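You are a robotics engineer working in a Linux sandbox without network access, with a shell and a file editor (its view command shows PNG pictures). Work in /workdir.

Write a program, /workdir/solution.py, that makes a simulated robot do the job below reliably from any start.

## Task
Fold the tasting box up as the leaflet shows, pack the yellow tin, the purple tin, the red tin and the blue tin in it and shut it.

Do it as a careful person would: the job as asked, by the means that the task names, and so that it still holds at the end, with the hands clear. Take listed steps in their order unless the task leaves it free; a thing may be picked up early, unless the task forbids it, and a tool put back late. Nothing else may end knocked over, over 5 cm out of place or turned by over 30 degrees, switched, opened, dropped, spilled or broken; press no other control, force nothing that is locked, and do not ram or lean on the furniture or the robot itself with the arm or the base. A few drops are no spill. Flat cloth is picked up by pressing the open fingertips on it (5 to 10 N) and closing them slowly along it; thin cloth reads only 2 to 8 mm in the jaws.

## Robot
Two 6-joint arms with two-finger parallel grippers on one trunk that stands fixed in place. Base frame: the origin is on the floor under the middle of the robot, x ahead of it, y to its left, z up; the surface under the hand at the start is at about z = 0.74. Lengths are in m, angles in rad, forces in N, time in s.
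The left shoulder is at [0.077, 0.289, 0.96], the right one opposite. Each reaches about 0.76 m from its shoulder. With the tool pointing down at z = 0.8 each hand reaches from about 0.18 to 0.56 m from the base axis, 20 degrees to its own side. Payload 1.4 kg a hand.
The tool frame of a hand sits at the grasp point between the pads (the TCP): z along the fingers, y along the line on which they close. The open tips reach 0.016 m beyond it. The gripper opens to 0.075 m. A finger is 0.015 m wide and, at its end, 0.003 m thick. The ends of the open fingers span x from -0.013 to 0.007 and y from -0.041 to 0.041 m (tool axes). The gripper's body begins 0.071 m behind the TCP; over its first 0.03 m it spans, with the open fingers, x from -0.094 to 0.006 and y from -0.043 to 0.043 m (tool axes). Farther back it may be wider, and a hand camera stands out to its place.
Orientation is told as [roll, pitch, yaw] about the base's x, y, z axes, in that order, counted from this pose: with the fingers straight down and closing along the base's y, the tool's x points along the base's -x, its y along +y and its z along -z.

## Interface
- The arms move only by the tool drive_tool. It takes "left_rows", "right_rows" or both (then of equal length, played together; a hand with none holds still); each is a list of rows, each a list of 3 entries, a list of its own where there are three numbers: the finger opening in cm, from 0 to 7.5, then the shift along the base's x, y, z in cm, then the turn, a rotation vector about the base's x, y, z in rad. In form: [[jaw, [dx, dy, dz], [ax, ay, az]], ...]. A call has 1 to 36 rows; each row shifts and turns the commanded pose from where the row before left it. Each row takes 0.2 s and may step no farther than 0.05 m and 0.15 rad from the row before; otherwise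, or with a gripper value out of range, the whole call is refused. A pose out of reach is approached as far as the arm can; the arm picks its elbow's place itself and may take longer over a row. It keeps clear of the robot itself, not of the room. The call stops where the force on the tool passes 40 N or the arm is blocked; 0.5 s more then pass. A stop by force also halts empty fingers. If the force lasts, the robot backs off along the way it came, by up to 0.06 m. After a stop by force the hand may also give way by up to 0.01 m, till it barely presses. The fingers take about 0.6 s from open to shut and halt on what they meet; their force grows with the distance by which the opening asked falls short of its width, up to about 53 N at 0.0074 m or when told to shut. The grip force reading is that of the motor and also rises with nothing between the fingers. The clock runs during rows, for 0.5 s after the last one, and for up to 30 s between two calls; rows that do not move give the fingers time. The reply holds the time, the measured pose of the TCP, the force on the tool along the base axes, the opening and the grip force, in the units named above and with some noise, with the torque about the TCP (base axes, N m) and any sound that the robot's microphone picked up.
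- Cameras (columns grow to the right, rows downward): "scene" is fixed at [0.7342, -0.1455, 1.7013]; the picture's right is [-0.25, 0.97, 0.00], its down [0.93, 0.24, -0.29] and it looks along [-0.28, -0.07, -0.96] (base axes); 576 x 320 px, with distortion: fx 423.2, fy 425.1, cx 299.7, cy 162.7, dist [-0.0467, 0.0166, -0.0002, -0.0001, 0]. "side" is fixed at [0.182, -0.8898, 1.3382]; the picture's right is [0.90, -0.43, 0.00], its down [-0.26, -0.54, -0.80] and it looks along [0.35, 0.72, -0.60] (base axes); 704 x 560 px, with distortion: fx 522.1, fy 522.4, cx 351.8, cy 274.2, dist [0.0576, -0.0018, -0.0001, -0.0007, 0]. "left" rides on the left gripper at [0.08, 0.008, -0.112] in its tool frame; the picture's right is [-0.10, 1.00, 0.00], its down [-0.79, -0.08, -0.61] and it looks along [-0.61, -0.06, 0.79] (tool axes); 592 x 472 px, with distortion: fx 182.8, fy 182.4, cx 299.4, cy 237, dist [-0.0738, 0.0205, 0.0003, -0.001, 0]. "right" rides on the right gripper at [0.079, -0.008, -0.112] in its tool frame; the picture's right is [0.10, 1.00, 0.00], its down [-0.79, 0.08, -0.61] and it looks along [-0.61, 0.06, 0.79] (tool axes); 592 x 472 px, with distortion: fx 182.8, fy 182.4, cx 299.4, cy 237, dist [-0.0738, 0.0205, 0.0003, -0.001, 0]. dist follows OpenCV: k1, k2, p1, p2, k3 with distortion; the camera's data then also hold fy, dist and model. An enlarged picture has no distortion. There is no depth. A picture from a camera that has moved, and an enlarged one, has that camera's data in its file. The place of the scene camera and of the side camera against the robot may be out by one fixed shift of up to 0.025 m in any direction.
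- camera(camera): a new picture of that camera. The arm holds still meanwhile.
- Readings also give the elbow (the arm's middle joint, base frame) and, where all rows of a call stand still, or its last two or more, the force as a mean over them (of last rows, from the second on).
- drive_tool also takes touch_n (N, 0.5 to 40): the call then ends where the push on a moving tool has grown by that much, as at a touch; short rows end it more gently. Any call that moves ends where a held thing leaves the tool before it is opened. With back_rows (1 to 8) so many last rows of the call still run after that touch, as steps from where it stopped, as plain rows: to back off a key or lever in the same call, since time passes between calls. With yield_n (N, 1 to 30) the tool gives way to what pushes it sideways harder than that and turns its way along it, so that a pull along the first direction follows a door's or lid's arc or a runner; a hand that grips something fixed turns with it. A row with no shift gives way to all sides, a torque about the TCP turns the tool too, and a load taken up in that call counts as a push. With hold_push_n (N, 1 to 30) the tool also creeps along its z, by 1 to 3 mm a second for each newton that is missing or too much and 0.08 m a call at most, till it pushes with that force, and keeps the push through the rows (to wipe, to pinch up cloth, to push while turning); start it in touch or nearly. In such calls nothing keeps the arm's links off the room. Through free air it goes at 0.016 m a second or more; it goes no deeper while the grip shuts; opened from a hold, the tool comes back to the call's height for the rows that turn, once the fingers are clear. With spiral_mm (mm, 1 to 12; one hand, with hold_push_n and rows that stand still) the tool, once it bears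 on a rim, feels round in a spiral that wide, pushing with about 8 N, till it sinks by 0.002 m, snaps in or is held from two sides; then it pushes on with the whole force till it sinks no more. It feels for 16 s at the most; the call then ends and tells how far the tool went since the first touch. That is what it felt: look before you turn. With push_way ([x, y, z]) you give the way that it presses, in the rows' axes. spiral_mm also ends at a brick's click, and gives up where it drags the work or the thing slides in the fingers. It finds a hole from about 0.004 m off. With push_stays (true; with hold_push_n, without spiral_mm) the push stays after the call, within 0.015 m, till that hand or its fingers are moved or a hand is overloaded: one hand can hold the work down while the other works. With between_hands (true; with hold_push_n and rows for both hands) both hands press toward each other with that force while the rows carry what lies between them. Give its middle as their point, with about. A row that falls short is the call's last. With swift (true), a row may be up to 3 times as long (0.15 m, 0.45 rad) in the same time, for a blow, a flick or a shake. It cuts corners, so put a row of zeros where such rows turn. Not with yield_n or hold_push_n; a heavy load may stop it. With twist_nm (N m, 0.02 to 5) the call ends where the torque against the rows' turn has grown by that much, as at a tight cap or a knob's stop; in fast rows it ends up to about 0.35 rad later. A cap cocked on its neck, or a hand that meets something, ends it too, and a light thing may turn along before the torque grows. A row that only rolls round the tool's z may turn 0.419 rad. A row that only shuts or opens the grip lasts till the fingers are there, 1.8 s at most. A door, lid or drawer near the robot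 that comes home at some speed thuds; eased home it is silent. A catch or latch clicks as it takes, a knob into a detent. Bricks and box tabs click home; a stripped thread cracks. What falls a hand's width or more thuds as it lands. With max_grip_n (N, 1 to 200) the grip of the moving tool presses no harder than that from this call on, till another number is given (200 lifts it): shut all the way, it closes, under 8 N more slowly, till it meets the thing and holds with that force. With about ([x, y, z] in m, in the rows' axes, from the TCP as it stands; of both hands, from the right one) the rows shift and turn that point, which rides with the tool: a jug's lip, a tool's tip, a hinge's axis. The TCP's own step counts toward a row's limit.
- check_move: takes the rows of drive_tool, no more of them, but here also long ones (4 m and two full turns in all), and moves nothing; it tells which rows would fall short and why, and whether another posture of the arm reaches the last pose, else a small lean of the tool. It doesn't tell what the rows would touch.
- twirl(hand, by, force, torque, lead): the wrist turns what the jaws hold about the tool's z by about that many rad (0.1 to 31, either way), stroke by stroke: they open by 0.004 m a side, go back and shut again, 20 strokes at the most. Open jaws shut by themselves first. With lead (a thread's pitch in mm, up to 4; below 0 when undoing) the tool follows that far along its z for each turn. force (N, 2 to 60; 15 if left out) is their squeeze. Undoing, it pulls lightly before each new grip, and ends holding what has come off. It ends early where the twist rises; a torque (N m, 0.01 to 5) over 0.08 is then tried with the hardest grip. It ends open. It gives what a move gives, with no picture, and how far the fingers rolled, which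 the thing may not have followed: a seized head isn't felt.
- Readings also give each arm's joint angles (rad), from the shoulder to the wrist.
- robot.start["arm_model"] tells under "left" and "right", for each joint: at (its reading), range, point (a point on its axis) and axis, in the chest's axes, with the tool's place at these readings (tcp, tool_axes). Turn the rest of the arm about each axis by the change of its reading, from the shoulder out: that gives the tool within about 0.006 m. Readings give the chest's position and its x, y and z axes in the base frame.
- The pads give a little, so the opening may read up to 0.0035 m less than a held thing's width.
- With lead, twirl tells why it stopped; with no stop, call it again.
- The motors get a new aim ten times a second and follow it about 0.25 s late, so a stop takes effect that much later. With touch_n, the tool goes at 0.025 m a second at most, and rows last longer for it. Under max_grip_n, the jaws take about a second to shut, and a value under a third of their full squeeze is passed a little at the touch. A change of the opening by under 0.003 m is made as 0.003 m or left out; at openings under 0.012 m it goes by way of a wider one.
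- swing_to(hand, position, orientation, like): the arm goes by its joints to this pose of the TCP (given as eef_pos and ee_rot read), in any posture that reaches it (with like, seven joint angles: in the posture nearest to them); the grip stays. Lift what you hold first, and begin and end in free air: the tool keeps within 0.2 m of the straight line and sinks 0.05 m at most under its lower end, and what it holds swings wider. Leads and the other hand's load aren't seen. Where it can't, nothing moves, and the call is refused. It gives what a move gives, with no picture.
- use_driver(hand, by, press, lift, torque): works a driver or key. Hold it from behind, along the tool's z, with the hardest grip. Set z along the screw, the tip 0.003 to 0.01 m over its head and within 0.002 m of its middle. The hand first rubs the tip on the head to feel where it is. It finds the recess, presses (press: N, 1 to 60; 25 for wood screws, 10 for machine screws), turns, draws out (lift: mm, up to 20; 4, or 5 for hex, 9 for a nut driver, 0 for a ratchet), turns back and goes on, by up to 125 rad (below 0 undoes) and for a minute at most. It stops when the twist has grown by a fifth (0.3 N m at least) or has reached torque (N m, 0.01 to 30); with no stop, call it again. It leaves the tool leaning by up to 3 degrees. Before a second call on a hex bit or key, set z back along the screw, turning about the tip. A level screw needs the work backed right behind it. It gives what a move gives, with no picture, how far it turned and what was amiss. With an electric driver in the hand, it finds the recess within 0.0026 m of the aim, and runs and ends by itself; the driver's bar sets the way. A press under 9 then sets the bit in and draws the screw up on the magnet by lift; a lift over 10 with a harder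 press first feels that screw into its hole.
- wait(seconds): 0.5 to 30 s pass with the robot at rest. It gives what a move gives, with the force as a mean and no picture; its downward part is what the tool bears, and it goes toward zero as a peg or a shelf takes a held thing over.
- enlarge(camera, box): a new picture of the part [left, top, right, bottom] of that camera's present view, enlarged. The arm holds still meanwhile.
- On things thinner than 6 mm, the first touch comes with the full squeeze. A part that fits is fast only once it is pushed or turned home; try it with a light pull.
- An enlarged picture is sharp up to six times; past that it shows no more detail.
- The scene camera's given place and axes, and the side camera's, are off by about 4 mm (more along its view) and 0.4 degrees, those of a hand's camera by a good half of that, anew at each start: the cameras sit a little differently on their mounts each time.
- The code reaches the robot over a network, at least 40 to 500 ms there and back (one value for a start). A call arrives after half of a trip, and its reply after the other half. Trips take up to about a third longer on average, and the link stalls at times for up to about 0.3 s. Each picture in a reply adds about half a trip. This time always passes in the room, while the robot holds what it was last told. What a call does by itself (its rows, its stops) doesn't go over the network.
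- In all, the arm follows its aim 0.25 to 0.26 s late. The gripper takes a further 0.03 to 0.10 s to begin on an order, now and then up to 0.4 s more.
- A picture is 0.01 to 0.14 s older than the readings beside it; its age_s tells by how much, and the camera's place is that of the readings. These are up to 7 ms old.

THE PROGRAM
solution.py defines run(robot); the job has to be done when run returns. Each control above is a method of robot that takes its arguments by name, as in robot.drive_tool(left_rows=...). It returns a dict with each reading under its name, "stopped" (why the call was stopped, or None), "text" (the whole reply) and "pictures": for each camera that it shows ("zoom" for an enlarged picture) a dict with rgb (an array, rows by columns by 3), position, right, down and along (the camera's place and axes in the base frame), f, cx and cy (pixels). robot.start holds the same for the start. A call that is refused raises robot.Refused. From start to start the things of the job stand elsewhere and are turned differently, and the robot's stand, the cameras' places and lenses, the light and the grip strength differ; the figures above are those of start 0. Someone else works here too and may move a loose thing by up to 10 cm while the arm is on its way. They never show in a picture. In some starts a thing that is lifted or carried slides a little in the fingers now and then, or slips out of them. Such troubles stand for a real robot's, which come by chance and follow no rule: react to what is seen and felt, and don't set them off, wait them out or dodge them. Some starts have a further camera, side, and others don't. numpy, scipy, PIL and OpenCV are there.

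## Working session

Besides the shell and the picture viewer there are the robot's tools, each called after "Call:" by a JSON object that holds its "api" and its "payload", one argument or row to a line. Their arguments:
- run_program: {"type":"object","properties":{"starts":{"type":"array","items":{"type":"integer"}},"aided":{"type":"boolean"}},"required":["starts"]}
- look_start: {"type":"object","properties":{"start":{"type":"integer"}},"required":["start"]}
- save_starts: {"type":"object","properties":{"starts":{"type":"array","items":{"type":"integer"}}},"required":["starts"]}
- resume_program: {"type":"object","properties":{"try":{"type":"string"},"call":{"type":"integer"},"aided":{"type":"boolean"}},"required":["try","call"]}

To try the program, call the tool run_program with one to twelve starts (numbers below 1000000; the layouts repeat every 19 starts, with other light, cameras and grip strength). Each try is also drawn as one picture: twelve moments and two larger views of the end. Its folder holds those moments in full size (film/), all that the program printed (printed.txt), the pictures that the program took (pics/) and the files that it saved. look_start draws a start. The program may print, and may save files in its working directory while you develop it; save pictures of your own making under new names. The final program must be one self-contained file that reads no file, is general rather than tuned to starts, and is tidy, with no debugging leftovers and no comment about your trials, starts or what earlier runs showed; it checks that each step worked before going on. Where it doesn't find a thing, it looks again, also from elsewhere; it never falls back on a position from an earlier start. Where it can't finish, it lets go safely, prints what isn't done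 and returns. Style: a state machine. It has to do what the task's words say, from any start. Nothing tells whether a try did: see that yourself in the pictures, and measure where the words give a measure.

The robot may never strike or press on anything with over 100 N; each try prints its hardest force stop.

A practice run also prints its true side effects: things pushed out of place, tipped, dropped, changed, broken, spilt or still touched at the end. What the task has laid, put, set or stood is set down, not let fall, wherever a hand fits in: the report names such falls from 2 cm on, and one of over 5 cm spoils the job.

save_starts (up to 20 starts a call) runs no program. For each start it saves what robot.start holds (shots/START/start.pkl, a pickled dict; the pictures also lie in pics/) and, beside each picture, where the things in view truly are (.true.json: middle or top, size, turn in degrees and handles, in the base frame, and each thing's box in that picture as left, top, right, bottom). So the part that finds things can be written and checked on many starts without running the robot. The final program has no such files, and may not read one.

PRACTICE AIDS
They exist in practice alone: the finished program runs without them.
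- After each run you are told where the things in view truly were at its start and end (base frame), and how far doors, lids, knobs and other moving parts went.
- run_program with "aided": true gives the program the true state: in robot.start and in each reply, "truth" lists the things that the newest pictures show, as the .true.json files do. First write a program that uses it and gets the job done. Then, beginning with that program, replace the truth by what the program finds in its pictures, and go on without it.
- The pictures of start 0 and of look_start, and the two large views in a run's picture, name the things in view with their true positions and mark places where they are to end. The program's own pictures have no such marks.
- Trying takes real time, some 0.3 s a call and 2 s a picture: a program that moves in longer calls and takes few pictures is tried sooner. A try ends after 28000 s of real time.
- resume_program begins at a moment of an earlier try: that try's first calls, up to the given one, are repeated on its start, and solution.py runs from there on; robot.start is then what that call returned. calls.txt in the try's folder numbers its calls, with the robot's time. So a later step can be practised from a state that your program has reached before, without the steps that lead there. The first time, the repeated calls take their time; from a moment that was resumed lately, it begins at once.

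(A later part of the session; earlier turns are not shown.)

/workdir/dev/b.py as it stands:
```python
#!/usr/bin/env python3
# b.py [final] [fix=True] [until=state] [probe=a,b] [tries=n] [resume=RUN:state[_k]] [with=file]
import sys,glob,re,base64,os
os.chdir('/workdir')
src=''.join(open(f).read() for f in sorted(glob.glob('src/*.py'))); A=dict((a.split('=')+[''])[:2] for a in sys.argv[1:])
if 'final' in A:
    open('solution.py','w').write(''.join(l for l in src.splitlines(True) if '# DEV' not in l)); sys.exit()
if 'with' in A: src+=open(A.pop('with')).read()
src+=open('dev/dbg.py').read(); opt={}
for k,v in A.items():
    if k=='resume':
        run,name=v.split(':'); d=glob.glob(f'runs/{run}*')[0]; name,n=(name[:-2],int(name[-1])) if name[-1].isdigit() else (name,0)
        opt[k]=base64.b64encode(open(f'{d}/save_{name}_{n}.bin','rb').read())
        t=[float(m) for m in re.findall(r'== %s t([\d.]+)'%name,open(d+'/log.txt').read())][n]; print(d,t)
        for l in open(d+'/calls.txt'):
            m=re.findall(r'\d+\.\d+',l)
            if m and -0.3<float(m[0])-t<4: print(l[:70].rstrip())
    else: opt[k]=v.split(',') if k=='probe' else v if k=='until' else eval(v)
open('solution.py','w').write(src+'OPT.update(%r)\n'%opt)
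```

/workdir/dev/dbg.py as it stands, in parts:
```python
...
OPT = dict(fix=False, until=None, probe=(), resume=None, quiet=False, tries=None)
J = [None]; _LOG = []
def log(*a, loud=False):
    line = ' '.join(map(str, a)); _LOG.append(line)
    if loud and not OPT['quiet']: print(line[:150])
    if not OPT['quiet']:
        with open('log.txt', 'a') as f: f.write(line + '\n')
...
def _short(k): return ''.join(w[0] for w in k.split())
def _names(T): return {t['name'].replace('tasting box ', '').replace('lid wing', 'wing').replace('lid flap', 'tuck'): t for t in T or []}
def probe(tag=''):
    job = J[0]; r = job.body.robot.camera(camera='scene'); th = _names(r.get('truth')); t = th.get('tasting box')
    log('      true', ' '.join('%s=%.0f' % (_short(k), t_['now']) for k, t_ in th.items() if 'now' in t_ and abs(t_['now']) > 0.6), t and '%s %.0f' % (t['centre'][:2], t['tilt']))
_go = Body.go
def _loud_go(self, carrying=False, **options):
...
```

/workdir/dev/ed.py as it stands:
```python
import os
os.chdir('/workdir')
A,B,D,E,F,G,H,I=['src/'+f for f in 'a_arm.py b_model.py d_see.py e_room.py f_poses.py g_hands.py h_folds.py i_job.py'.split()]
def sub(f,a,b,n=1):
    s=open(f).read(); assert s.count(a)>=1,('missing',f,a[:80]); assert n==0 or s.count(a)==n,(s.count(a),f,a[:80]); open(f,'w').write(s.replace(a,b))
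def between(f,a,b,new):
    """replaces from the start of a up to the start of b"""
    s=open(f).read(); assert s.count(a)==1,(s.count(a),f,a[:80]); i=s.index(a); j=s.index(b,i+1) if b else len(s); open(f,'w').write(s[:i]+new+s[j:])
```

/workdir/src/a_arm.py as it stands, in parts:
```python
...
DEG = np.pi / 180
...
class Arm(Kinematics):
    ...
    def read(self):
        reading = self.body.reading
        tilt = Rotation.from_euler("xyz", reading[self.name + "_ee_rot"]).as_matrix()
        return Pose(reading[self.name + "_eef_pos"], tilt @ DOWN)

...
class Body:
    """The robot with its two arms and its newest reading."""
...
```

Call:
{"api": "run_program", "payload": {
  "starts": [7,0,11,4,13,18],
  "aided": true
}}

```text
start 7: the program ran to its end; ended at 721 s after 311 calls; force stops 0; side effects: none; picture: runs/055_start7/film.png
truly, at the start (base frame, m): tasting box middle [0.398, -0.071, 0.741], turned 160.0 degrees; tin middle [0.63, 0.222, 0.756], turned 114.0 degrees; tasting box inside top [0.397, -0.072, 0.743], turned 160.0 degrees; tin middle [0.432, 0.213, 0.756], turned -101.0 degrees; tin middle [0.398, 0.382, 0.756], turned 32.0 degrees; tin middle [0.54, 0.317, 0.756], turned -172.0 degrees; tasting box right side middle [0.297, -0.034, 0.741], turned to -0.0 degrees (shut 90.0, open 0.0); tasting box right back ear middle [0.261, -0.134, 0.741], turned to 0.0 degrees (shut 90.0, open 0.0); tasting box right front ear middle [0.334, 0.067, 0.741], turned to -0.0 degrees (shut 90.0, open 0.0); tasting box back wall middle [0.361, -0.171, 0.741], turned to -0.0 degrees (shut 90.0, open 0.0); tasting box front wall middle [0.434, 0.03, 0.741], turned to -0.0 degrees (shut 90.0, open 0.0); tasting box right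 lid wing middle [0.235, -0.237, 0.741], turned to 0.0 degrees (shut 90.0, open 0.0); tasting box wall top middle [0.444, 0.056, 0.741], turned to -0.0 degrees (shut 90.0, open 0.0); tasting box inner wall middle [0.453, 0.083, 0.741], turned to -0.0 degrees (shut 90.0, open 0.0); tasting box lid middle [0.327, -0.267, 0.741], turned to -0.0 degrees (shut 90.0, open 0.0); tasting box left side middle [0.498, -0.107, 0.741], turned to -0.0 degrees (shut 90.0, open 0.0)
truly, at the end (base frame, m): tasting box middle [0.364, 0.057, 0.742], turned 165.0 degrees; tin middle [0.387, 0.018, 0.759], turned 72.0 degrees; tasting box inside top [0.364, 0.055, 0.743], turned 165.0 degrees; tin middle [0.327, 0.033, 0.759], turned -75.0 degrees; tin middle [0.407, 0.075, 0.76], turned -129.0 degrees; tin middle [0.341, 0.091, 0.76], turned 125.0 degrees; tasting box right front ear middle [0.334, 0.146, 0.767], turned to 89.6 degrees (shut 90.0, open 0.0); tasting box wall top middle [0.384, 0.132, 0.791], turned to 94.9 degrees (shut 90.0, open 0.0); tasting box front wall middle [0.385, 0.136, 0.767], turned to 89.5 degrees (shut 90.0, open 0.0); tasting box inner wall middle [0.384, 0.129, 0.766], turned to 84.2 degrees (shut 90.0, open 0.0); tasting box right side middle [0.286, 0.077, 0.767], turned to 89.8 degrees (shut 90.0, open 0.0); tasting box lid flap middle [0.305, -0.169, 0.882], turned to 46.9 degrees (shut 90.0, open 0.0); tasting box left front ear middle [0.435, 0.119, 0.767], turned to 89.6 degrees (shut 90.0, open 0.0); tasting box left lid wing middle [0.395, -0.129, 0.82], turned to 90.4 degrees (shut 90.0, open 0.0); tasting box lid middle [0.318, -0.121, 0.805], turned to 38.8 degrees (shut 90.0, open 0.0); tasting box right back ear middle [0.292, -0.008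, 0.767], turned to 84.4 degrees (shut 90.0, open 0.0)
truly, parts that move: tasting box right side turns from 90 (shut) to 0 (open) degrees: -0 at the start, -0 to 160.2 on the way, 89.8 at the end; tasting box right back ear turns from 90 (shut) to 0 (open) degrees: 0 at the start, -75.9 to 145.9 on the way, 84.4 at the end; tasting box right front ear turns from 90 (shut) to 0 (open) degrees: -0 at the start, -75.9 to 146.6 on the way, 89.6 at the end; tasting box back wall turns from 90 (shut) to 0 (open) degrees: -0 at the start, -0.2 to 47.9 on the way, 8.4 at the end; tasting box front wall turns from 90 (shut) to 0 (open) degrees: -0 at the start, -0.1 to 90.1 on the way, 89.5 at the end; tasting box right lid wing turns from 90 (shut) to 0 (open) degrees: 0 at the start, 0 to 0.3 on the way, 0.3 at the end; tasting box wall top turns from 90 (shut) to 0 (open) degrees: -0 at the start, -0 to 97 on the way, 94.9 at the end; tasting box inner wall turns from 90 (shut) to 0 (open) degrees: -0 at the start, -0.4 to 107.6 on the way, 84.2 at the end
TROUBLE wings t636 ['fold_wing', 'go', 'go']: the right hand fell short
TROUBLE wings t656 ['fold_wing', 'go', 'go']: the right hand fell short
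TROUBLE tuck t705 ['fold_tuck', 'go', 'go']: the right hand fell short
END TUCK t720 real 984 cpu 41 looks 69

start 0: the program ran to its end; ended at 670 s after 278 calls; force stops 0; side effects: none; picture: runs/055_start0/film.png
truly, at the start (base frame, m): tasting box middle [0.345, -0.209, 0.741], turned 164.0 degrees; tin middle [0.377, 0.12, 0.756], turned 32.0 degrees; tasting box inside top [0.344, -0.211, 0.743], turned 164.0 degrees; tin middle [0.649, 0.095, 0.756], turned -152.0 degrees; tin middle [0.29, 0.169, 0.756], turned -21.0 degrees; tin middle [0.554, -0.001, 0.756], turned -179.0 degrees; tasting box front wall middle [0.375, -0.107, 0.741], turned to -0.0 degrees (shut 90.0, open 0.0); tasting box right front ear middle [0.273, -0.076, 0.741], turned to -0.0 degrees (shut 90.0, open 0.0); tasting box right side middle [0.243, -0.179, 0.741], turned to -0.0 degrees (shut 90.0, open 0.0); tasting box wall top middle [0.383, -0.079, 0.741], turned to -0.0 degrees (shut 90.0, open 0.0); tasting box inner wall middle [0.391, -0.053, 0.741], turned to -0.0 degrees (shut 90.0, open 0.0); tasting box left front ear middle [0.477, -0.136, 0.741], turned to -0.0 degrees (shut 90.0, open 0.0); tasting box left side middle [0.447, -0.239, 0.741], turned to -0.0 degrees (shut 90.0, open 0.0); tasting box right back ear middle [0.213, -0.281, 0.741], turned to 0.0 degrees (shut 90.0, open 0.0); tasting box back wall middle [0.315, -0.311, 0.741], turned to -0.0 degrees (shut 90.0, open 0.0); tasting box left back ear middle [0.417, -0.341, 0.741], turned to 0.0 degrees (shut 90.0, open 0.0)
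truly, at the end (base frame, m): tasting box middle [0.368, -0.069, 0.742], turned 175.0 degrees; tin middle [0.515, 0.133, 0.756], turned 41.0 degrees; tasting box inside top [0.368, -0.07, 0.743], turned 175.0 degrees; tin middle [0.649, 0.095, 0.756], turned -152.0 degrees; tin middle [0.29, 0.169, 0.756], turned -21.0 degrees; tin middle [0.554, -0.001, 0.756], turned -179.0 degrees; tasting box lid flap middle [0.343, -0.373, 0.742], turned to 0.0 degrees (shut 90.0, open 0.0); tasting box lid middle [0.351, -0.276, 0.742], turned to -0.0 degrees (shut 90.0, open 0.0); tasting box right lid wing middle [0.255, -0.272, 0.742], turned to 0.0 degrees (shut 90.0, open 0.0); tasting box left lid wing middle [0.447, -0.287, 0.742], turned to 0.0 degrees (shut 90.0, open 0.0); tasting box wall top middle [0.377, 0.042, 0.784], turned to 53.0 degrees (shut 90.0, open 0.0); tasting box back wall middle [0.359, -0.175, 0.742], turned to 0.0 degrees (shut 90.0, open 0.0); tasting box right back ear middle [0.308, -0.145, 0.766], turned to 84.1 degrees (shut 90.0, open 0.0); tasting box inner wall middle [0.375, 0.017, 0.791], turned to 65.6 degrees (shut 90.0, open 0.0); tasting box right front ear middle [0.322, 0.014, 0.766], turned to 87.8 degrees (shut 90.0, open 0.0); tasting box front wall middle [0.376, 0.028, 0.761], turned to 51.8 degrees (shut 90.0, open 0.0)
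truly, parts that move: tasting box front wall turns from 90 (shut) to 0 (open) degrees: -0 at the start, -0.1 to 90.3 on the way, 51.8 at the end; tasting box right front ear turns from 90 (shut) to 0 (open) degrees: -0 at the start, -73.4 to 146.4 on the way, 87.8 at the end; tasting box right side turns from 90 (shut) to 0 (open) degrees: -0 at the start, -0 to 159.4 on the way, 90.6 at the end; tasting box wall top turns from 90 (shut) to 0 (open) degrees: -0 at the start, -0.4 to 96.9 on the way, 53 at the end; tasting box inner wall turns from 90 (shut) to 0 (open) degrees: -0 at the start, -0 to 111.4 on the way, 65.6 at the end; tasting box left front ear turns from 90 (shut) to 0 (open) degrees: -0 at the start, -31.8 to 143 on the way, 86 at the end; tasting box left side turns from 90 (shut) to 0 (open) degrees: -0 at the start, -0 to 147.8 on the way, 88.3 at the end; tasting box right back ear turns from 90 (shut) to 0 (open) degrees: 0 at the start, -73.3 to 145.6 on the way, 84.1 at the end
TROUBLE front_wall t472 ['front_wall']: the tabs did not click home
TROUBLE front_wall t575 ['front_wall']: the tabs did not click home
TROUBLE front_wall t658 ['front_wall']: the tabs did not click home
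END FRONT_WALL t668 real 859 cpu 29 looks 44

start 11: the program ran to its end; ended at 783 s after 304 calls; force stops 0; side effects: none; picture: runs/055_start11/film.png
truly, at the start (base frame, m): tasting box middle [0.383, 0.035, 0.741], turned -145.0 degrees; tin middle [0.298, 0.361, 0.756], turned 149.0 degrees; tasting box inside top [0.384, 0.034, 0.743], turned -145.0 degrees; tin middle [0.373, 0.318, 0.756], turned -4.0 degrees; tin middle [0.58, 0.211, 0.756], turned 4.0 degrees; tin middle [0.441, 0.394, 0.756], turned -117.0 degrees; tasting box right side middle [0.295, -0.025, 0.741], turned to -0.0 degrees (shut 90.0, open 0.0); tasting box right front ear middle [0.234, 0.064, 0.741], turned to -0.0 degrees (shut 90.0, open 0.0); tasting box front wall middle [0.322, 0.123, 0.741], turned to -0.0 degrees (shut 90.0, open 0.0); tasting box right back ear middle [0.355, -0.112, 0.741], turned to 0.0 degrees (shut 90.0, open 0.0); tasting box wall top middle [0.306, 0.147, 0.741], turned to -0.0 degrees (shut 90.0, open 0.0); tasting box inner wall middle [0.29, 0.17, 0.741], turned to 0.0 degrees (shut 90.0, open 0.0); tasting box back wall middle [0.443, -0.052, 0.741], turned to -0.0 degrees (shut 90.0, open 0.0); tasting box left side middle [0.471, 0.096, 0.741], turned to -0.0 degrees (shut 90.0, open 0.0); tasting box left front ear middle [0.41, 0.184, 0.741], turned to -0.0 degrees (shut 90.0, open 0.0); tasting box right lid wing middle [0.424, -0.193, 0.741], turned to 0.0 degrees (shut 90.0, open 0.0)
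truly, at the end (base frame, m): tasting box middle [0.352, 0.062, 0.741], turned 167.0 degrees; tin middle [0.373, 0.026, 0.759], turned 45.0 degrees; tasting box inside top [0.352, 0.061, 0.743], turned 167.0 degrees; tin middle [0.312, 0.037, 0.759], turned -9.0 degrees; tin middle [0.392, 0.089, 0.759], turned -75.0 degrees; tin middle [0.33, 0.096, 0.759], turned 173.0 degrees; tasting box right front ear middle [0.32, 0.151, 0.767], turned to 89.6 degrees (shut 90.0, open 0.0); tasting box wall top middle [0.371, 0.139, 0.792], turned to 87.7 degrees (shut 90.0, open 0.0); tasting box front wall middle [0.371, 0.142, 0.767], turned to 89.4 degrees (shut 90.0, open 0.0); tasting box inner wall middle [0.37, 0.135, 0.767], turned to 91.5 degrees (shut 90.0, open 0.0); tasting box right side middle [0.273, 0.081, 0.767], turned to 89.8 degrees (shut 90.0, open 0.0); tasting box lid flap middle [0.298, -0.166, 0.893], turned to -2.9 degrees (shut 90.0, open 0.0); tasting box left front ear middle [0.422, 0.126, 0.767], turned to 89.6 degrees (shut 90.0, open 0.0); tasting box right back ear middle [0.281, -0.004, 0.767], turned to 84.9 degrees (shut 90.0, open 0.0); tasting box left side middle [0.432, 0.043, 0.767], turned to 89.4 degrees (shut 90.0, open 0.0); tasting box lid middle [0.311, -0.109, 0.816], turned to 37.4 degrees (shut 90.0, open 0.0)
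truly, parts that move: tasting box right side turns from 90 (shut) to 0 (open) degrees: -0 at the start, -0 to 159.7 on the way, 89.8 at the end; tasting box right front ear turns from 90 (shut) to 0 (open) degrees: -0 at the start, -74.4 to 146.4 on the way, 89.6 at the end; tasting box front wall turns from 90 (shut) to 0 (open) degrees: -0 at the start, -0.1 to 90 on the way, 89.4 at the end; tasting box right back ear turns from 90 (shut) to 0 (open) degrees: 0 at the start, -74.3 to 146.1 on the way, 84.9 at the end; tasting box wall top turns from 90 (shut) to 0 (open) degrees: -0 at the start, -0 to 96.9 on the way, 87.7 at the end; tasting box inner wall turns from 90 (shut) to 0 (open) degrees: 0 at the start, 0 to 107.5 on the way, 91.5 at the end; tasting box back wall turns from 90 (shut) to 0 (open) degrees: -0 at the start, -0.1 to 51.1 on the way, 15.7 at the end; tasting box left side turns from 90 (shut) to 0 (open) degrees: -0 at the start, -0 to 147.9 on the way, 89.4 at the end
TROUBLE wings t702 ['fold_wing', 'go', 'go']: the right hand fell short
TROUBLE wings t727 ['fold_wing', 'go', 'go']: the right hand fell short
TROUBLE wings t765 ['fold_wing', 'go', 'go']: the right hand fell short
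END WINGS t780 real 1043 cpu 43 looks 73

start 4: the program ran to its end; ended at 644 s after 264 calls; force stops 0; side effects: none; picture: runs/055_start4/film.png
truly, at the start (base frame, m): tasting box middle [0.387, -0.037, 0.741], turned -159.0 degrees; tin middle [0.363, 0.294, 0.756], turned 99.0 degrees; tasting box inside top [0.388, -0.039, 0.743], turned -159.0 degrees; tin middle [0.378, 0.217, 0.756], turned -96.0 degrees; tin middle [0.57, 0.097, 0.756], turned -7.0 degrees; tin middle [0.475, 0.171, 0.756], turned -107.0 degrees; tasting box right side middle [0.288, -0.075, 0.741], turned to -0.0 degrees (shut 90.0, open 0.0); tasting box right back ear middle [0.326, -0.174, 0.741], turned to 0.0 degrees (shut 90.0, open 0.0); tasting box back wall middle [0.425, -0.137, 0.741], turned to -0.0 degrees (shut 90.0, open 0.0); tasting box right front ear middle [0.249, 0.026, 0.741], turned to -0.0 degrees (shut 90.0, open 0.0); tasting box front wall middle [0.349, 0.063, 0.741], turned to -0.0 degrees (shut 90.0, open 0.0); tasting box wall top middle [0.339, 0.089, 0.741], turned to -0.0 degrees (shut 90.0, open 0.0); tasting box left side middle [0.487, 0.001, 0.741], turned to -0.0 degrees (shut 90.0, open 0.0); tasting box right lid wing middle [0.373, -0.269, 0.741], turned to 0.0 degrees (shut 90.0, open 0.0); tasting box inner wall middle [0.329, 0.116, 0.741], turned to 0.0 degrees (shut 90.0, open 0.0); tasting box left back ear middle [0.525, -0.098, 0.741], turned to 0.0 degrees (shut 90.0, open 0.0)
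truly, at the end (base frame, m): tasting box middle [0.357, -0.077, 0.742], turned 179.0 degrees; tin middle [0.363, 0.294, 0.756], turned 99.0 degrees; tasting box inside top [0.357, -0.079, 0.743], turned 179.0 degrees; tin middle [0.297, 0.212, 0.756], turned -101.0 degrees; tin middle [0.57, 0.097, 0.756], turned -7.0 degrees; tin middle [0.516, 0.179, 0.756], turned -104.0 degrees; tasting box lid flap middle [0.35, -0.382, 0.742], turned to 0.1 degrees (shut 90.0, open 0.0); tasting box lid middle [0.352, -0.285, 0.741], turned to 0.0 degrees (shut 90.0, open 0.0); tasting box right lid wing middle [0.256, -0.286, 0.742], turned to 0.0 degrees (shut 90.0, open 0.0); tasting box left lid wing middle [0.449, -0.29, 0.742], turned to 0.4 degrees (shut 90.0, open 0.0); tasting box back wall middle [0.355, -0.184, 0.742], turned to -0.0 degrees (shut 90.0, open 0.0); tasting box wall top middle [0.359, 0.037, 0.784], turned to 14.2 degrees (shut 90.0, open 0.0); tasting box right back ear middle [0.302, -0.157, 0.766], turned to 84.1 degrees (shut 90.0, open 0.0); tasting box inner wall middle [0.359, 0.019, 0.802], turned to 76.9 degrees (shut 90.0, open 0.0); tasting box left back ear middle [0.409, -0.159, 0.767], turned to 84.5 degrees (shut 90.0, open 0.0); tasting box front wall middle [0.359, 0.02, 0.761], turned to 51.4 degrees (shut 90.0, open 0.0)
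truly, parts that move: tasting box right side turns from 90 (shut) to 0 (open) degrees: -0 at the start, -0 to 159.2 on the way, 90.3 at the end; tasting box right back ear turns from 90 (shut) to 0 (open) degrees: 0 at the start, -72.4 to 145.2 on the way, 84.1 at the end; tasting box back wall turns from 90 (shut) to 0 (open) degrees: -0 at the start, -0 to 3.7 on the way, -0 at the end; tasting box right front ear turns from 90 (shut) to 0 (open) degrees: -0 at the start, -72.4 to 146.5 on the way, 87.6 at the end; tasting box front wall turns from 90 (shut) to 0 (open) degrees: -0 at the start, -0.1 to 90.3 on the way, 51.4 at the end; tasting box wall top turns from 90 (shut) to 0 (open) degrees: -0 at the start, -2.7 to 97.3 on the way, 14.2 at the end; tasting box left side turns from 90 (shut) to 0 (open) degrees: -0 at the start, -0 to 149 on the way, 89.3 at the end; tasting box right lid wing turns from 90 (shut) to 0 (open) degrees: 0 at the start, 0 to 0 on the way, 0 at the end
TROUBLE right_side t92 ['land', 'go', 'go']: the right hand fell short
TROUBLE front_wall t555 ['front_wall']: the tabs did not click home
TROUBLE front_wall t630 ['front_wall']: the tabs did not click home
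END FRONT_WALL t641 real 828 cpu 40 looks 48

start 13: the program ran to its end; ended at 484 s after 229 calls; force stops 0; side effects: none; picture: runs/055_start13/film.png
truly, at the start (base frame, m): tasting box middle [0.296, -0.124, 0.741], turned -177.0 degrees; tin middle [0.479, 0.151, 0.756], turned 44.0 degrees; tasting box inside top [0.296, -0.125, 0.743], turned -177.0 degrees; tin middle [0.467, 0.27, 0.756], turned -44.0 degrees; tin middle [0.359, 0.287, 0.756], turned -19.0 degrees; tin middle [0.302, 0.142, 0.756], turned -169.0 degrees; tasting box front wall middle [0.291, -0.017, 0.741], turned to -0.0 degrees (shut 90.0, open 0.0); tasting box wall top middle [0.289, 0.011, 0.741], turned to -0.0 degrees (shut 90.0, open 0.0); tasting box inner wall middle [0.288, 0.039, 0.741], turned to 0.0 degrees (shut 90.0, open 0.0); tasting box right front ear middle [0.184, -0.022, 0.741], turned to -0.0 degrees (shut 90.0, open 0.0); tasting box left front ear middle [0.397, -0.011, 0.741], turned to -0.0 degrees (shut 90.0, open 0.0); tasting box right side middle [0.19, -0.129, 0.741], turned to -0.0 degrees (shut 90.0, open 0.0); tasting box left side middle [0.403, -0.118, 0.741], turned to -0.0 degrees (shut 90.0, open 0.0); tasting box back wall middle [0.302, -0.23, 0.741], turned to -0.0 degrees (shut 90.0, open 0.0); tasting box right back ear middle [0.196, -0.235, 0.741], turned to 0.0 degrees (shut 90.0, open 0.0); tasting box left back ear middle [0.408, -0.224, 0.741], turned to 0.0 degrees (shut 90.0, open 0.0)
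truly, at the end (base frame, m): tasting box middle [0.355, -0.104, 0.742], turned 176.0 degrees; tin middle [0.479, 0.151, 0.756], turned 44.0 degrees; tasting box inside top [0.355, -0.106, 0.743], turned 176.0 degrees; tin middle [0.467, 0.27, 0.756], turned -44.0 degrees; tin middle [0.359, 0.287, 0.756], turned -19.0 degrees; tin middle [0.302, 0.142, 0.756], turned -169.0 degrees; tasting box lid flap middle [0.335, -0.409, 0.742], turned to 0.1 degrees (shut 90.0, open 0.0); tasting box lid middle [0.341, -0.312, 0.741], turned to 0.0 degrees (shut 90.0, open 0.0); tasting box right lid wing middle [0.245, -0.309, 0.742], turned to 0.0 degrees (shut 90.0, open 0.0); tasting box left lid wing middle [0.437, -0.322, 0.742], turned to 0.1 degrees (shut 90.0, open 0.0); tasting box back wall middle [0.348, -0.211, 0.741], turned to -0.0 degrees (shut 90.0, open 0.0); tasting box right back ear middle [0.296, -0.181, 0.766], turned to 84.0 degrees (shut 90.0, open 0.0); tasting box left back ear middle [0.405, -0.189, 0.768], turned to 83.9 degrees (shut 90.0, open 0.0); tasting box wall top middle [0.363, 0.01, 0.784], turned to 14.5 degrees (shut 90.0, open 0.0); tasting box inner wall middle [0.362, -0.009, 0.8], turned to 80.9 degrees (shut 90.0, open 0.0); tasting box right front ear middle [0.309, -0.021, 0.766], turned to 87.8 degrees (shut 90.0, open 0.0)
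truly, parts that move: tasting box front wall turns from 90 (shut) to 0 (open) degrees: -0 at the start, -0.1 to 90 on the way, 51.3 at the end; tasting box wall top turns from 90 (shut) to 0 (open) degrees: -0 at the start, -2.8 to 96.9 on the way, 14.5 at the end; tasting box inner wall turns from 90 (shut) to 0 (open) degrees: 0 at the start, -0.2 to 137.8 on the way, 80.9 at the end; tasting box right front ear turns from 90 (shut) to 0 (open) degrees: -0 at the start, -74.2 to 146.7 on the way, 87.8 at the end; tasting box left front ear turns from 90 (shut) to 0 (open) degrees: -0 at the start, -28.8 to 143.5 on the way, 84.8 at the end; tasting box right side turns from 90 (shut) to 0 (open) degrees: -0 at the start, -0 to 159.6 on the way, 90.6 at the end; tasting box left side turns from 90 (shut) to 0 (open) degrees: -0 at the start, -0 to 147.4 on the way, 86.9 at the end; tasting box back wall turns from 90 (shut) to 0 (open) degrees: -0 at the start, -0.2 to 4.3 on the way, -0 at the end
TROUBLE front_wall t370 ['front_wall']: the tabs did not click home
TROUBLE front_wall t422 ['front_wall']: the tabs did not click home
TROUBLE front_wall t472 ['front_wall']: the tabs did not click home
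END FRONT_WALL t483 real 738 cpu 28 looks 40

start 18: the program ran to its end; ended at 523 s after 257 calls; force stops 0; side effects: none; picture: runs/055_start18/film.png
truly, at the start (base frame, m): tasting box middle [0.367, -0.15, 0.741], turned 175.0 degrees; tin middle [0.39, 0.38, 0.756], turned -97.0 degrees; tasting box inside top [0.367, -0.152, 0.743], turned 175.0 degrees; tin middle [0.552, 0.267, 0.756], turned -150.0 degrees; tin middle [0.274, 0.299, 0.756], turned 157.0 degrees; tin middle [0.374, 0.106, 0.756], turned 144.0 degrees; tasting box right front ear middle [0.271, -0.033, 0.741], turned to -0.0 degrees (shut 90.0, open 0.0); tasting box wall top middle [0.379, -0.016, 0.741], turned to -0.0 degrees (shut 90.0, open 0.0); tasting box inner wall middle [0.382, 0.012, 0.741], turned to 0.0 degrees (shut 90.0, open 0.0); tasting box front wall middle [0.377, -0.044, 0.741], turned to -0.0 degrees (shut 90.0, open 0.0); tasting box right side middle [0.26, -0.14, 0.741], turned to -0.0 degrees (shut 90.0, open 0.0); tasting box left front ear middle [0.483, -0.053, 0.741], turned to -0.0 degrees (shut 90.0, open 0.0); tasting box right back ear middle [0.251, -0.246, 0.741], turned to 0.0 degrees (shut 90.0, open 0.0); tasting box left side middle [0.473, -0.16, 0.741], turned to -0.0 degrees (shut 90.0, open 0.0); tasting box back wall middle [0.357, -0.257, 0.741], turned to -0.0 degrees (shut 90.0, open 0.0); box leaflet middle [0.617, -0.119, 0.873], turned -99.0 degrees
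truly, at the end (base frame, m): tasting box middle [0.363, -0.129, 0.742], turned 174.0 degrees; tin middle [0.39, 0.38, 0.756], turned -97.0 degrees; tasting box inside top [0.363, -0.131, 0.743], turned 174.0 degrees; tin middle [0.552, 0.267, 0.756], turned -150.0 degrees; tin middle [0.274, 0.299, 0.756], turned 157.0 degrees; tin middle [0.314, 0.172, 0.756], turned 148.0 degrees; tasting box lid flap middle [0.329, -0.433, 0.742], turned to 0.1 degrees (shut 90.0, open 0.0); tasting box lid middle [0.34, -0.336, 0.741], turned to 0.0 degrees (shut 90.0, open 0.0); tasting box right lid wing middle [0.244, -0.329, 0.742], turned to 0.1 degrees (shut 90.0, open 0.0); tasting box left lid wing middle [0.435, -0.35, 0.742], turned to 0.4 degrees (shut 90.0, open 0.0); tasting box back wall middle [0.351, -0.235, 0.742], turned to -0.0 degrees (shut 90.0, open 0.0); tasting box right back ear middle [0.301, -0.204, 0.766], turned to 83.5 degrees (shut 90.0, open 0.0); tasting box left back ear middle [0.408, -0.216, 0.767], turned to 83.8 degrees (shut 90.0, open 0.0); tasting box wall top middle [0.376, -0.012, 0.781], turned to 12.9 degrees (shut 90.0, open 0.0); tasting box inner wall middle [0.374, -0.028, 0.801], turned to 75.8 degrees (shut 90.0, open 0.0); tasting box right side middle [0.283, -0.12, 0.767], turned to 91.1 degrees (shut 90.0, open 0.0)
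truly, parts that move: tasting box right front ear turns from 90 (shut) to 0 (open) degrees: -0 at the start, -74.9 to 146.6 on the way, 88 at the end; tasting box wall top turns from 90 (shut) to 0 (open) degrees: -0 at the start, -3.4 to 97.2 on the way, 12.9 at the end; tasting box inner wall turns from 90 (shut) to 0 (open) degrees: 0 at the start, 0 to 126.8 on the way, 75.8 at the end; tasting box front wall turns from 90 (shut) to 0 (open) degrees: -0 at the start, -0.1 to 90 on the way, 46.5 at the end; tasting box right side turns from 90 (shut) to 0 (open) degrees: -0 at the start, -0 to 159.8 on the way, 91.1 at the end; tasting box left front ear turns from 90 (shut) to 0 (open) degrees: -0 at the start, -27.9 to 146 on the way, 85.3 at the end; tasting box right back ear turns from 90 (shut) to 0 (open) degrees: 0 at the start, -74.9 to 145.5 on the way, 83.5 at the end; tasting box left side turns from 90 (shut) to 0 (open) degrees: -0 at the start, -0 to 147.2 on the way, 88.2 at the end
TROUBLE front_wall t403 ['front_wall']: the tabs did not click home
TROUBLE front_wall t451 ['front_wall']: the tabs did not click home
TROUBLE front_wall t513 ['front_wall']: the tabs did not click home
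END FRONT_WALL t523 real 760 cpu 30 looks 45
```

```bash
cd /workdir && for s in 7 11 0 13 4; do echo "--- $s"; awk '/== front_wall/{c++} c==1' runs/055_start$s/log.txt | awk '/== pack/{exit} {print}' | grep -A40 "hold_down" | grep "roll_front\|press_wall\|\*\|look\|!!" | sed 's/ R g.*//' | cut -c1-120 | head -22; done
```

```text
--- 7
 397 roll_front L g0.0/41 at 193,5,62 P 0,0,0 F -0,2,1 off 3,5,2
  look34 l q0.90 0.365 -0.087 84 err -6 2 -0 
 399 roll_front L g0.0/41 at 200,1,17 P 0,0,0 F -0,2,0 off -0,1,5
 401 land<roll_front L g0.0/42 at 200,2,1 P 0,0,-2 F 1,-1,3 off 2,2,0
 410 roll_front L g35.9/2 at 66,2,21 P 0,0,-6 F -0,-0,3 off -4,2,-2
 412 roll_front L g26.2/2 at 71,2,20 P 0,0,-3 F -0,-0,2 off -1,2,1
   * t414 stopped in row 5 (left hand): the held thing left the tool; the commanded pose is now the measured one
 416 roll_front L g19.7/2 at 73,3,20 P 0,0,0 F 4,5,1 off 1,3,2
   * t418 stopped in row 5 (left hand): the held thing left the tool; the commanded pose is now the measured one
 420 roll_front L g15.4/8 at 75,2,22 P 0,0,2 F 4,4,1 off 1,2,4
 422 roll_front L g14.9/5 at 77,1,22 P 0,0,0 F -1,-1,2 off -0,1,4
 424 roll_front L g13.8/10 at 77,1,23 P 0,0,0 F 2,-0,2 off -0,1,5
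 426 roll_front L g8.9/18 at 79,1,22 P 0,0,0 F 1,-1,2 off 2,1,4
 429 roll_front L g30.0/0 at 77,-0,65 P 0,0,0 F 0,-0,-1 off 0,-0,-5
 431 press_wall_top L g0.0/42 at 75,-3,62 P 0,0,0 F -1,-1,-0 off 0,-3,2
   * t432 heard: click, click
 432 land<press_wall_top L g0.0/42 at 75,-3,55 P 0,0,-4 F -1,-2,5 off 0,-3,1
 436 press_wall_top L g0.0/41 at 74,-2,53 P 0,0,-23 F -0,0,21 off -1,-2,-1
 437 press_wall_top L g0.0/42 at 77,0,67 P 0,0,0 F -1,-2,-1 off 2,0,-7
  look35 l q0.98 0.366 -0.086 84 err -5 3 1 
--- 11
 395 roll_front L g0.0/41 at 189,-1,61 P 0,0,0 F 1,1,-0 off -1,-1,1
  look30 l q0.92 0.358 -0.086 88 err -2 -4 -1 
 397 roll_front L g0.0/40 at 198,0,16 P 0,0,0 F 0,-0,0 off -2,0,4
 399 land<roll_front L g0.0/41 at 200,0,2 P 0,0,-2 F -0,-2,2 off 2,0,1
 409 roll_front L g35.9/1 at 66,-1,18 P 0,0,-6 F 1,1,3 off -4,-1,-5
 411 roll_front L g26.2/2 at 70,-2,17 P 0,0,-3 F -1,-1,1 off -2,-2,-2
 413 roll_front L g22.0/11 at 71,-0,17 P 0,0,0 F 0,0,0 off -1,-0,-1
   * t415 stopped in row 4 (left hand): the held thing left the tool; the commanded pose is now the measured one
 416 roll_front L g15.6/8 at 74,-1,18 P 0,0,2 F -2,-2,-3 off -1,-1,-0
 419 roll_front L g15.4/7 at 75,-2,18 P 0,0,0 F -2,-3,1 off -2,-2,-0
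 422 roll_front L g13.9/8 at 76,-1,18 P 0,0,0 F 1,1,0 off -1,-1,-0
 424 roll_front L g8.8/35 at 77,-1,18 P 0,0,0 F -1,-1,-0 off 0,-1,-0
 427 roll_front L g29.7/0 at 78,-1,66 P 0,0,0 F 0,0,-1 off 1,-1,-4
 429 press_wall_top L g0.0/41 at 75,-2,65 P 0,0,0 F -2,-4,-0 off -0,-2,5
   * t431 heard: click, click
 431 land<press_wall_top L g0.0/41 at 76,-2,58 P 0,0,-4 F 3,4,5 off 1,-2,4
 434 press_wall_top L g0.0/41 at 75,-0,56 P 0,0,-23 F 1,1,22 off 0,-0,2
 436 press_wall_top L g0.0/41 at 77,1,69 P 0,0,0 F 0,1,-2 off 2,1,-5
  look31 l q0.84 0.359 -0.085 88 err -1 -2 -1 
--- 0
 410 roll_front L g0.0/40 at 190,2,60 P 0,0,0 F -0,-1,0 off 0,2,0
  look32 l q0.92 0.353 -0.091 84 err -10 -3 -0 
 413 roll_front L g0.0/40 at 199,2,14 P 0,0,0 F -0,1,2 off -1,2,2
 415 land<roll_front L g0.0/39 at 199,0,1 P 0,0,-2 F 1,-1,5 off 1,0,-0
 424 roll_front L g35.7/0 at 66,0,17 P 0,0,-6 F -1,1,3 off -4,0,-6
   * t427 stopped in row 5 (left hand): the held thing left the tool; the commanded pose is now the measured one
 428 roll_front L g26.0/2 at 70,0,16 P 0,0,-3 F 2,5,2 off -2,0,-3
 430 roll_front L g22.5/13 at 71,1,16 P 0,0,0 F 1,1,-0 off -2,1,-2
 432 roll_front L g18.5/14 at 72,2,16 P 0,0,2 F 2,2,-2 off -2,2,-2
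 434 roll_front L g18.5/6 at 73,-0,16 P 0,0,0 F -2,-1,1 off -4,-0,-2
 437 roll_front L g18.1/8 at 74,0,16 P 0,0,0 F 1,2,-0 off -3,0,-2
 439 roll_front L g8.8/22 at 77,-1,17 P 0,0,0 F -4,-6,-1 off -0,-1,-1
 442 roll_front L g29.8/0 at 78,1,64 P 0,0,0 F 2,3,-0 off 1,1,-6
 445 press_wall_top L g0.0/41 at 75,-2,63 P 0,0,0 F 0,0,0 off 0,-2,3
 446 land<press_wall_top L g0.0/41 at 78,-2,57 P 0,0,-4 F 3,4,5 off 3,-2,3
 450 press_wall_top L g0.0/41 at 76,-0,56 P 0,0,-23 F -0,-1,23 off 1,-0,2
 452 press_wall_top L g0.0/40 at 78,3,67 P 0,0,0 F 0,-1,-2 off 3,3,-7
 454 press_wall_top L g0.0/41 at 78,39,59 P 0,0,0 F -1,-2,-0 off 3,-1,-1
 455 land<press_wall_top L g0.0/41 at 76,39,57 P 0,0,-4 F -1,-3,5 off 1,-1,3
 459 press_wall_top L g0.0/41 at 76,39,56 P 0,0,-23 F 0,1,23 off 1,-1,2
 460 press_wall_top L g0.0/40 at 79,42,68 P 0,0,0 F -0,-0,-2 off 4,2,-6
 463 press_wall_top L g0.0/41 at 76,-40,63 P 0,0,0 F -0,0,0 off 1,-0,3
--- 13
 315 roll_front L g0.0/40 at 193,2,60 P 0,0,0 F 1,-0,0 off 3,2,0
  look29 l q0.94 0.361 -0.092 86 err 4 -4 -1 
 317 roll_front L g0.0/39 at 200,1,14 P 0,0,0 F -0,4,1 off -0,1,2
 318 land<roll_front L g0.0/40 at 201,-0,1 P 0,0,-2 F 1,-1,3 off 3,-0,-0
 327 roll_front L g35.6/0 at 67,0,16 P 0,0,-6 F 1,1,2 off -3,0,-7
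 329 roll_front L g26.0/2 at 70,-0,14 P 0,0,-3 F 0,0,1 off -2,-0,-5
   * t331 stopped in row 4 (left hand): the held thing left the tool; the commanded pose is now the measured one
 332 roll_front L g20.8/1 at 72,-0,16 P 0,0,0 F -2,0,-1 off -0,-0,-2
 334 roll_front L g16.8/2 at 75,-1,19 P 0,0,2 F 2,4,-2 off 0,-1,1
 336 roll_front L g13.6/5 at 75,-1,19 P 0,0,0 F -2,-3,1 off -2,-1,1
 339 roll_front L g9.2/10 at 78,-1,19 P 0,0,0 F 3,5,1 off 1,-1,1
 341 roll_front L g8.8/21 at 76,-1,19 P 0,0,0 F -2,-1,1 off -1,-1,1
 343 roll_front L g30.0/0 at 78,0,65 P 0,0,0 F 1,2,-1 off 1,0,-5
 345 press_wall_top L g0.0/42 at 75,-3,64 P 0,0,0 F -1,-0,0 off -0,-3,4
 346 land<press_wall_top L g0.0/42 at 75,-2,58 P 0,0,-4 F -2,-1,4 off 0,-2,4
 350 press_wall_top L g0.0/42 at 76,-0,57 P 0,0,-23 F -0,-2,24 off 1,-0,3
 351 press_wall_top L g0.0/42 at 78,2,67 P 0,0,0 F 1,1,-1 off 3,2,-7
 353 press_wall_top L g0.0/43 at 77,38,61 P 0,0,0 F -2,-3,0 off 2,-2,1
 354 land<press_wall_top L g0.0/43 at 75,38,58 P 0,0,-4 F -1,-1,5 off 0,-2,4
 358 press_wall_top L g0.0/42 at 76,39,57 P 0,0,-23 F -1,-1,24 off 1,-1,3
 359 press_wall_top L g0.0/42 at 79,41,67 P 0,0,0 F 3,2,-0 off 4,1,-7
 361 press_wall_top L g0.0/43 at 74,-40,64 P 0,0,0 F 3,3,-0 off -1,-0,4
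--- 4
 494 roll_front L g0.0/45 at 189,-2,62 P 0,0,0 F 2,0,1 off -1,-2,2
  look40 l q0.83 0.363 -0.087 88 err 2 -8 -1 
 497 roll_front L g0.0/44 at 197,-1,15 P 0,0,0 F -0,-2,1 off -3,-1,3
 499 land<roll_front L g0.0/44 at 196,-1,3 P 0,0,-2 F 1,1,4 off -2,-1,2
 509 roll_front L g35.9/1 at 64,-2,20 P 0,0,-6 F -0,-1,4 off -6,-2,-3
 511 roll_front L g26.1/2 at 69,-2,19 P 0,0,-3 F 1,1,3 off -3,-2,-0
 513 roll_front L g22.6/14 at 70,-1,19 P 0,0,0 F 2,2,-0 off -3,-1,1
 515 roll_front L g18.9/16 at 70,-2,19 P 0,0,2 F 0,-2,-3 off -4,-2,1
 517 roll_front L g18.6/5 at 72,-2,19 P 0,0,0 F 0,-1,-0 off -5,-2,1
 520 roll_front L g18.1/9 at 72,-2,19 P 0,0,0 F 1,1,0 off -5,-2,1
 522 roll_front L g10.7/12 at 75,-2,19 P 0,0,0 F -2,-4,0 off -2,-2,1
 525 roll_front L g30.0/0 at 76,-2,66 P 0,0,0 F 0,1,0 off -1,-2,-4
 527 press_wall_top L g0.0/44 at 73,-3,63 P 0,0,0 F 4,2,-0 off -2,-3,3
 529 land<press_wall_top L g0.0/44 at 73,-3,60 P 0,0,-4 F -1,-3,7 off -2,-3,6
 532 press_wall_top L g0.0/44 at 75,-2,61 P 0,0,-23 F -1,0,24 off -0,-2,7
 534 press_wall_top L g0.0/44 at 75,0,67 P 0,0,0 F 1,1,-1 off 0,0,-7
 536 press_wall_top L g0.0/44 at 73,36,63 P 0,0,0 F 0,-1,-1 off -2,-4,3
 538 land<press_wall_top L g0.0/45 at 73,36,59 P 0,0,-4 F -1,-3,6 off -2,-4,5
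 542 press_wall_top L g0.0/44 at 74,38,60 P 0,0,-23 F 0,-1,25 off -1,-2,6
 544 press_wall_top L g0.0/44 at 74,39,69 P 0,0,0 F -2,-2,-1 off -1,-1,-5
 546 press_wall_top L g0.0/44 at 72,-42,66 P 0,0,0 F -3,-4,-0 off -3,-2,6
 547 land<press_wall_top L g0.0/44 at 72,-41,59 P 0,0,-4 F -1,-1,5 off -3,-1,5
```

```bash
cd /workdir && for s in 0 13 4 18; do echo "--- $s"; grep -A14 "TROUBLE front_wall" runs/055_start$s/log.txt | grep "look\|TROUBLE" | cut -c1-150 | head -9; done; grep -c click runs/055*/log.txt; grep -h "Tab\|tab" runs/05[0-2]*/printed.txt | head -3 | cut -c1-300
```

```text
--- 0
TROUBLE front_wall t472 ['front_wall']: the tabs did not click home
  look33 s q0.90 0.353 -0.094 84 err -10 -6 -0 fw=89~1/90 wt=112~4/70 iw=82~4/? rfe=85~0/90
  look34 l q0.87 0.354 -0.093 84 err -9 -5 -0 iw=82~4/?
  look35 r q0.90 0.354 -0.094 84 err -9 -6 -0 iw=81~4/?
TROUBLE front_wall t575 ['front_wall']: the tabs did not click home
  look38 s q0.87 0.359 -0.074 85 err -9 -5 -0 fw=89~1/90 wt=92~5/70 iw=100~4/?
  look39 l q0.88 0.360 -0.074 85 err -8 -5 -0 iw=100~4/?
  look40 r q0.95 0.359 -0.075 85 err -9 -6 -0 iw=101~4/?
  look41 l q0.82 0.359 -0.075 84 err -9 -6 -1 iw=101~4/108
--- 13
TROUBLE front_wall t370 ['front_wall']: the tabs did not click home
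  look30 s q0.90 0.360 -0.093 87 err 3 -4 -0 fw=88~3/? wt=133~4/51 iw=125~4/64
  look31 l q0.84 0.364 -0.093 86 err 7 -4 -1 
  look32 r q0.80 0.362 -0.098 86 err 5 -9 -1 
  look33 l q0.78 0.361 -0.096 86 err 4 -7 -1 fw=86~1/51
TROUBLE front_wall t422 ['front_wall']: the tabs did not click home
  look34 s q0.94 0.361 -0.098 86 err 4 -5 0 fw=51~8/? wt=34~21/25 iw=71~17/81
  look35 l q0.92 0.364 -0.097 86 err 7 -4 -0 fw=51~1/?
  look36 r q0.93 0.364 -0.096 86 err 7 -3 -0 
--- 4
TROUBLE front_wall t555 ['front_wall']: the tabs did not click home
  look41 s q0.88 0.364 -0.088 88 err 3 -9 -1 fw=86~1/90 wt=91~4/70 iw=97~4/?
  look42 l q0.82 0.365 -0.090 88 err 4 -11 -1 iw=97~4/?
  look43 r q0.95 0.362 -0.090 88 err 1 -11 -1 iw=98~4/?
TROUBLE front_wall t630 ['front_wall']: the tabs did not click home
  look46 s q0.90 0.360 -0.086 88 err 3 -9 -1 fw=47~1/51 wt=50~6/14 iw=43~6/77
  look47 l q0.92 0.361 -0.089 88 err 4 -12 -1 
  look48 r q0.96 0.359 -0.089 87 err 2 -12 -2 
END FRONT_WALL t641 real 828 cpu 40 looks 48
--- 18
TROUBLE front_wall t403 ['front_wall']: the tabs did not click home
  look34 s q0.93 0.364 -0.095 85 err 1 3 0 fw=89~1/90 wt=111~16/70 iw=88~16/? rfe=85~1/90
  look35 l q0.87 0.365 -0.092 86 err 2 6 1 iw=126~2/?
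  look36 r q0.93 0.365 -0.093 86 err 2 5 1 
  look37 l q0.79 0.364 -0.093 86 err 1 5 1 iw=128~2/108 lfe=83~1/90
TROUBLE front_wall t451 ['front_wall']: the tabs did not click home
  look38 s q0.87 0.363 -0.104 85 err 1 4 0 fw=43~4/? wt=55~15/13 iw=60~12/76
  look39 l q0.80 0.364 -0.102 85 err 2 6 0 fw=44~1/?
  look40 r q0.96 0.364 -0.102 85 err 2 6 0 
runs/055_start0/log.txt:3
runs/055_start11/log.txt:1
runs/055_start13/log.txt:3
runs/055_start18/log.txt:3
runs/055_start4/log.txt:2
runs/055_start7/log.txt:1
```

View /workdir/runs/055_start13/film.png

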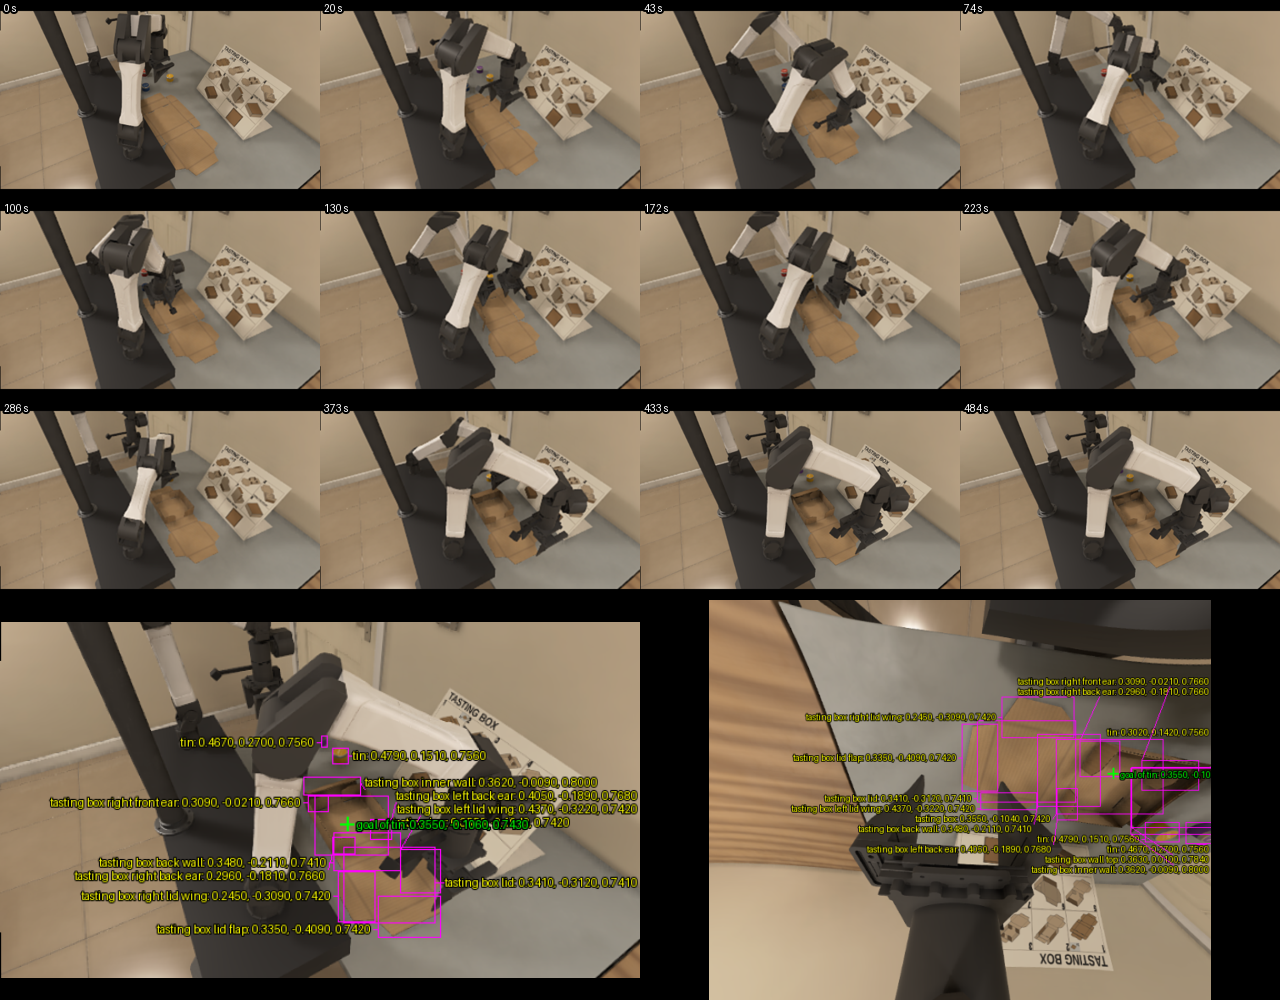

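```bash
cd /workdir && python3 - <<'EOF'
exec(open('/workdir/dev/ed.py').read())
between('dev/dbg.py','def probe(','_go = Body.go','''def probe(tag='', want=None):
    job = J[0]; th = {}; want = want or OPT.get('want') or ()
    for cam in ('scene', 'right', 'left'):
        th.update(_names(job.body.robot.camera(camera=cam).get('truth')))
        if all(w in map(_short, th) for w in want): break
    t = th.get('tasting box'); a = {_short(k): t_['now'] for k, t_ in th.items() if 'now' in t_}
    extra = ''
    if all(k in a for k in ('fw', 'wt', 'iw')) and 'iw' in want:
        f, w, i = np.cumsum([a['fw'], a['wt'], a['iw']]) * DEG; extra = 'tab u %.2f z %.2f' % (81.5 + 50 * np.cos(f) + 7 * np.cos(w) + 50.8 * np.cos(i), 1.5 + 50 * np.sin(f) + 7 * np.sin(w) + 50.8 * np.sin(i))
    log('      true', tag, ' '.join('%s=%.1f' % (k, v) for k, v in a.items() if (k in want if want else abs(v) > 0.6)), extra, t and '%s tilt %.0f' % (t['centre'][:2], t['tilt']))
''')
sub('dev/b.py',"if k=='probe'","if k in('probe','want')")
EOF
dev/b.py fix=True tries=0 until=pack resume=055_start0:front_wall probe=roll_front,press_wall_top want=fw,wt,iw,lfe,rfe
```

```text
runs/055_start0 345.5
135 345.5 s drive_tool
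136 348.2 s drive_tool
```

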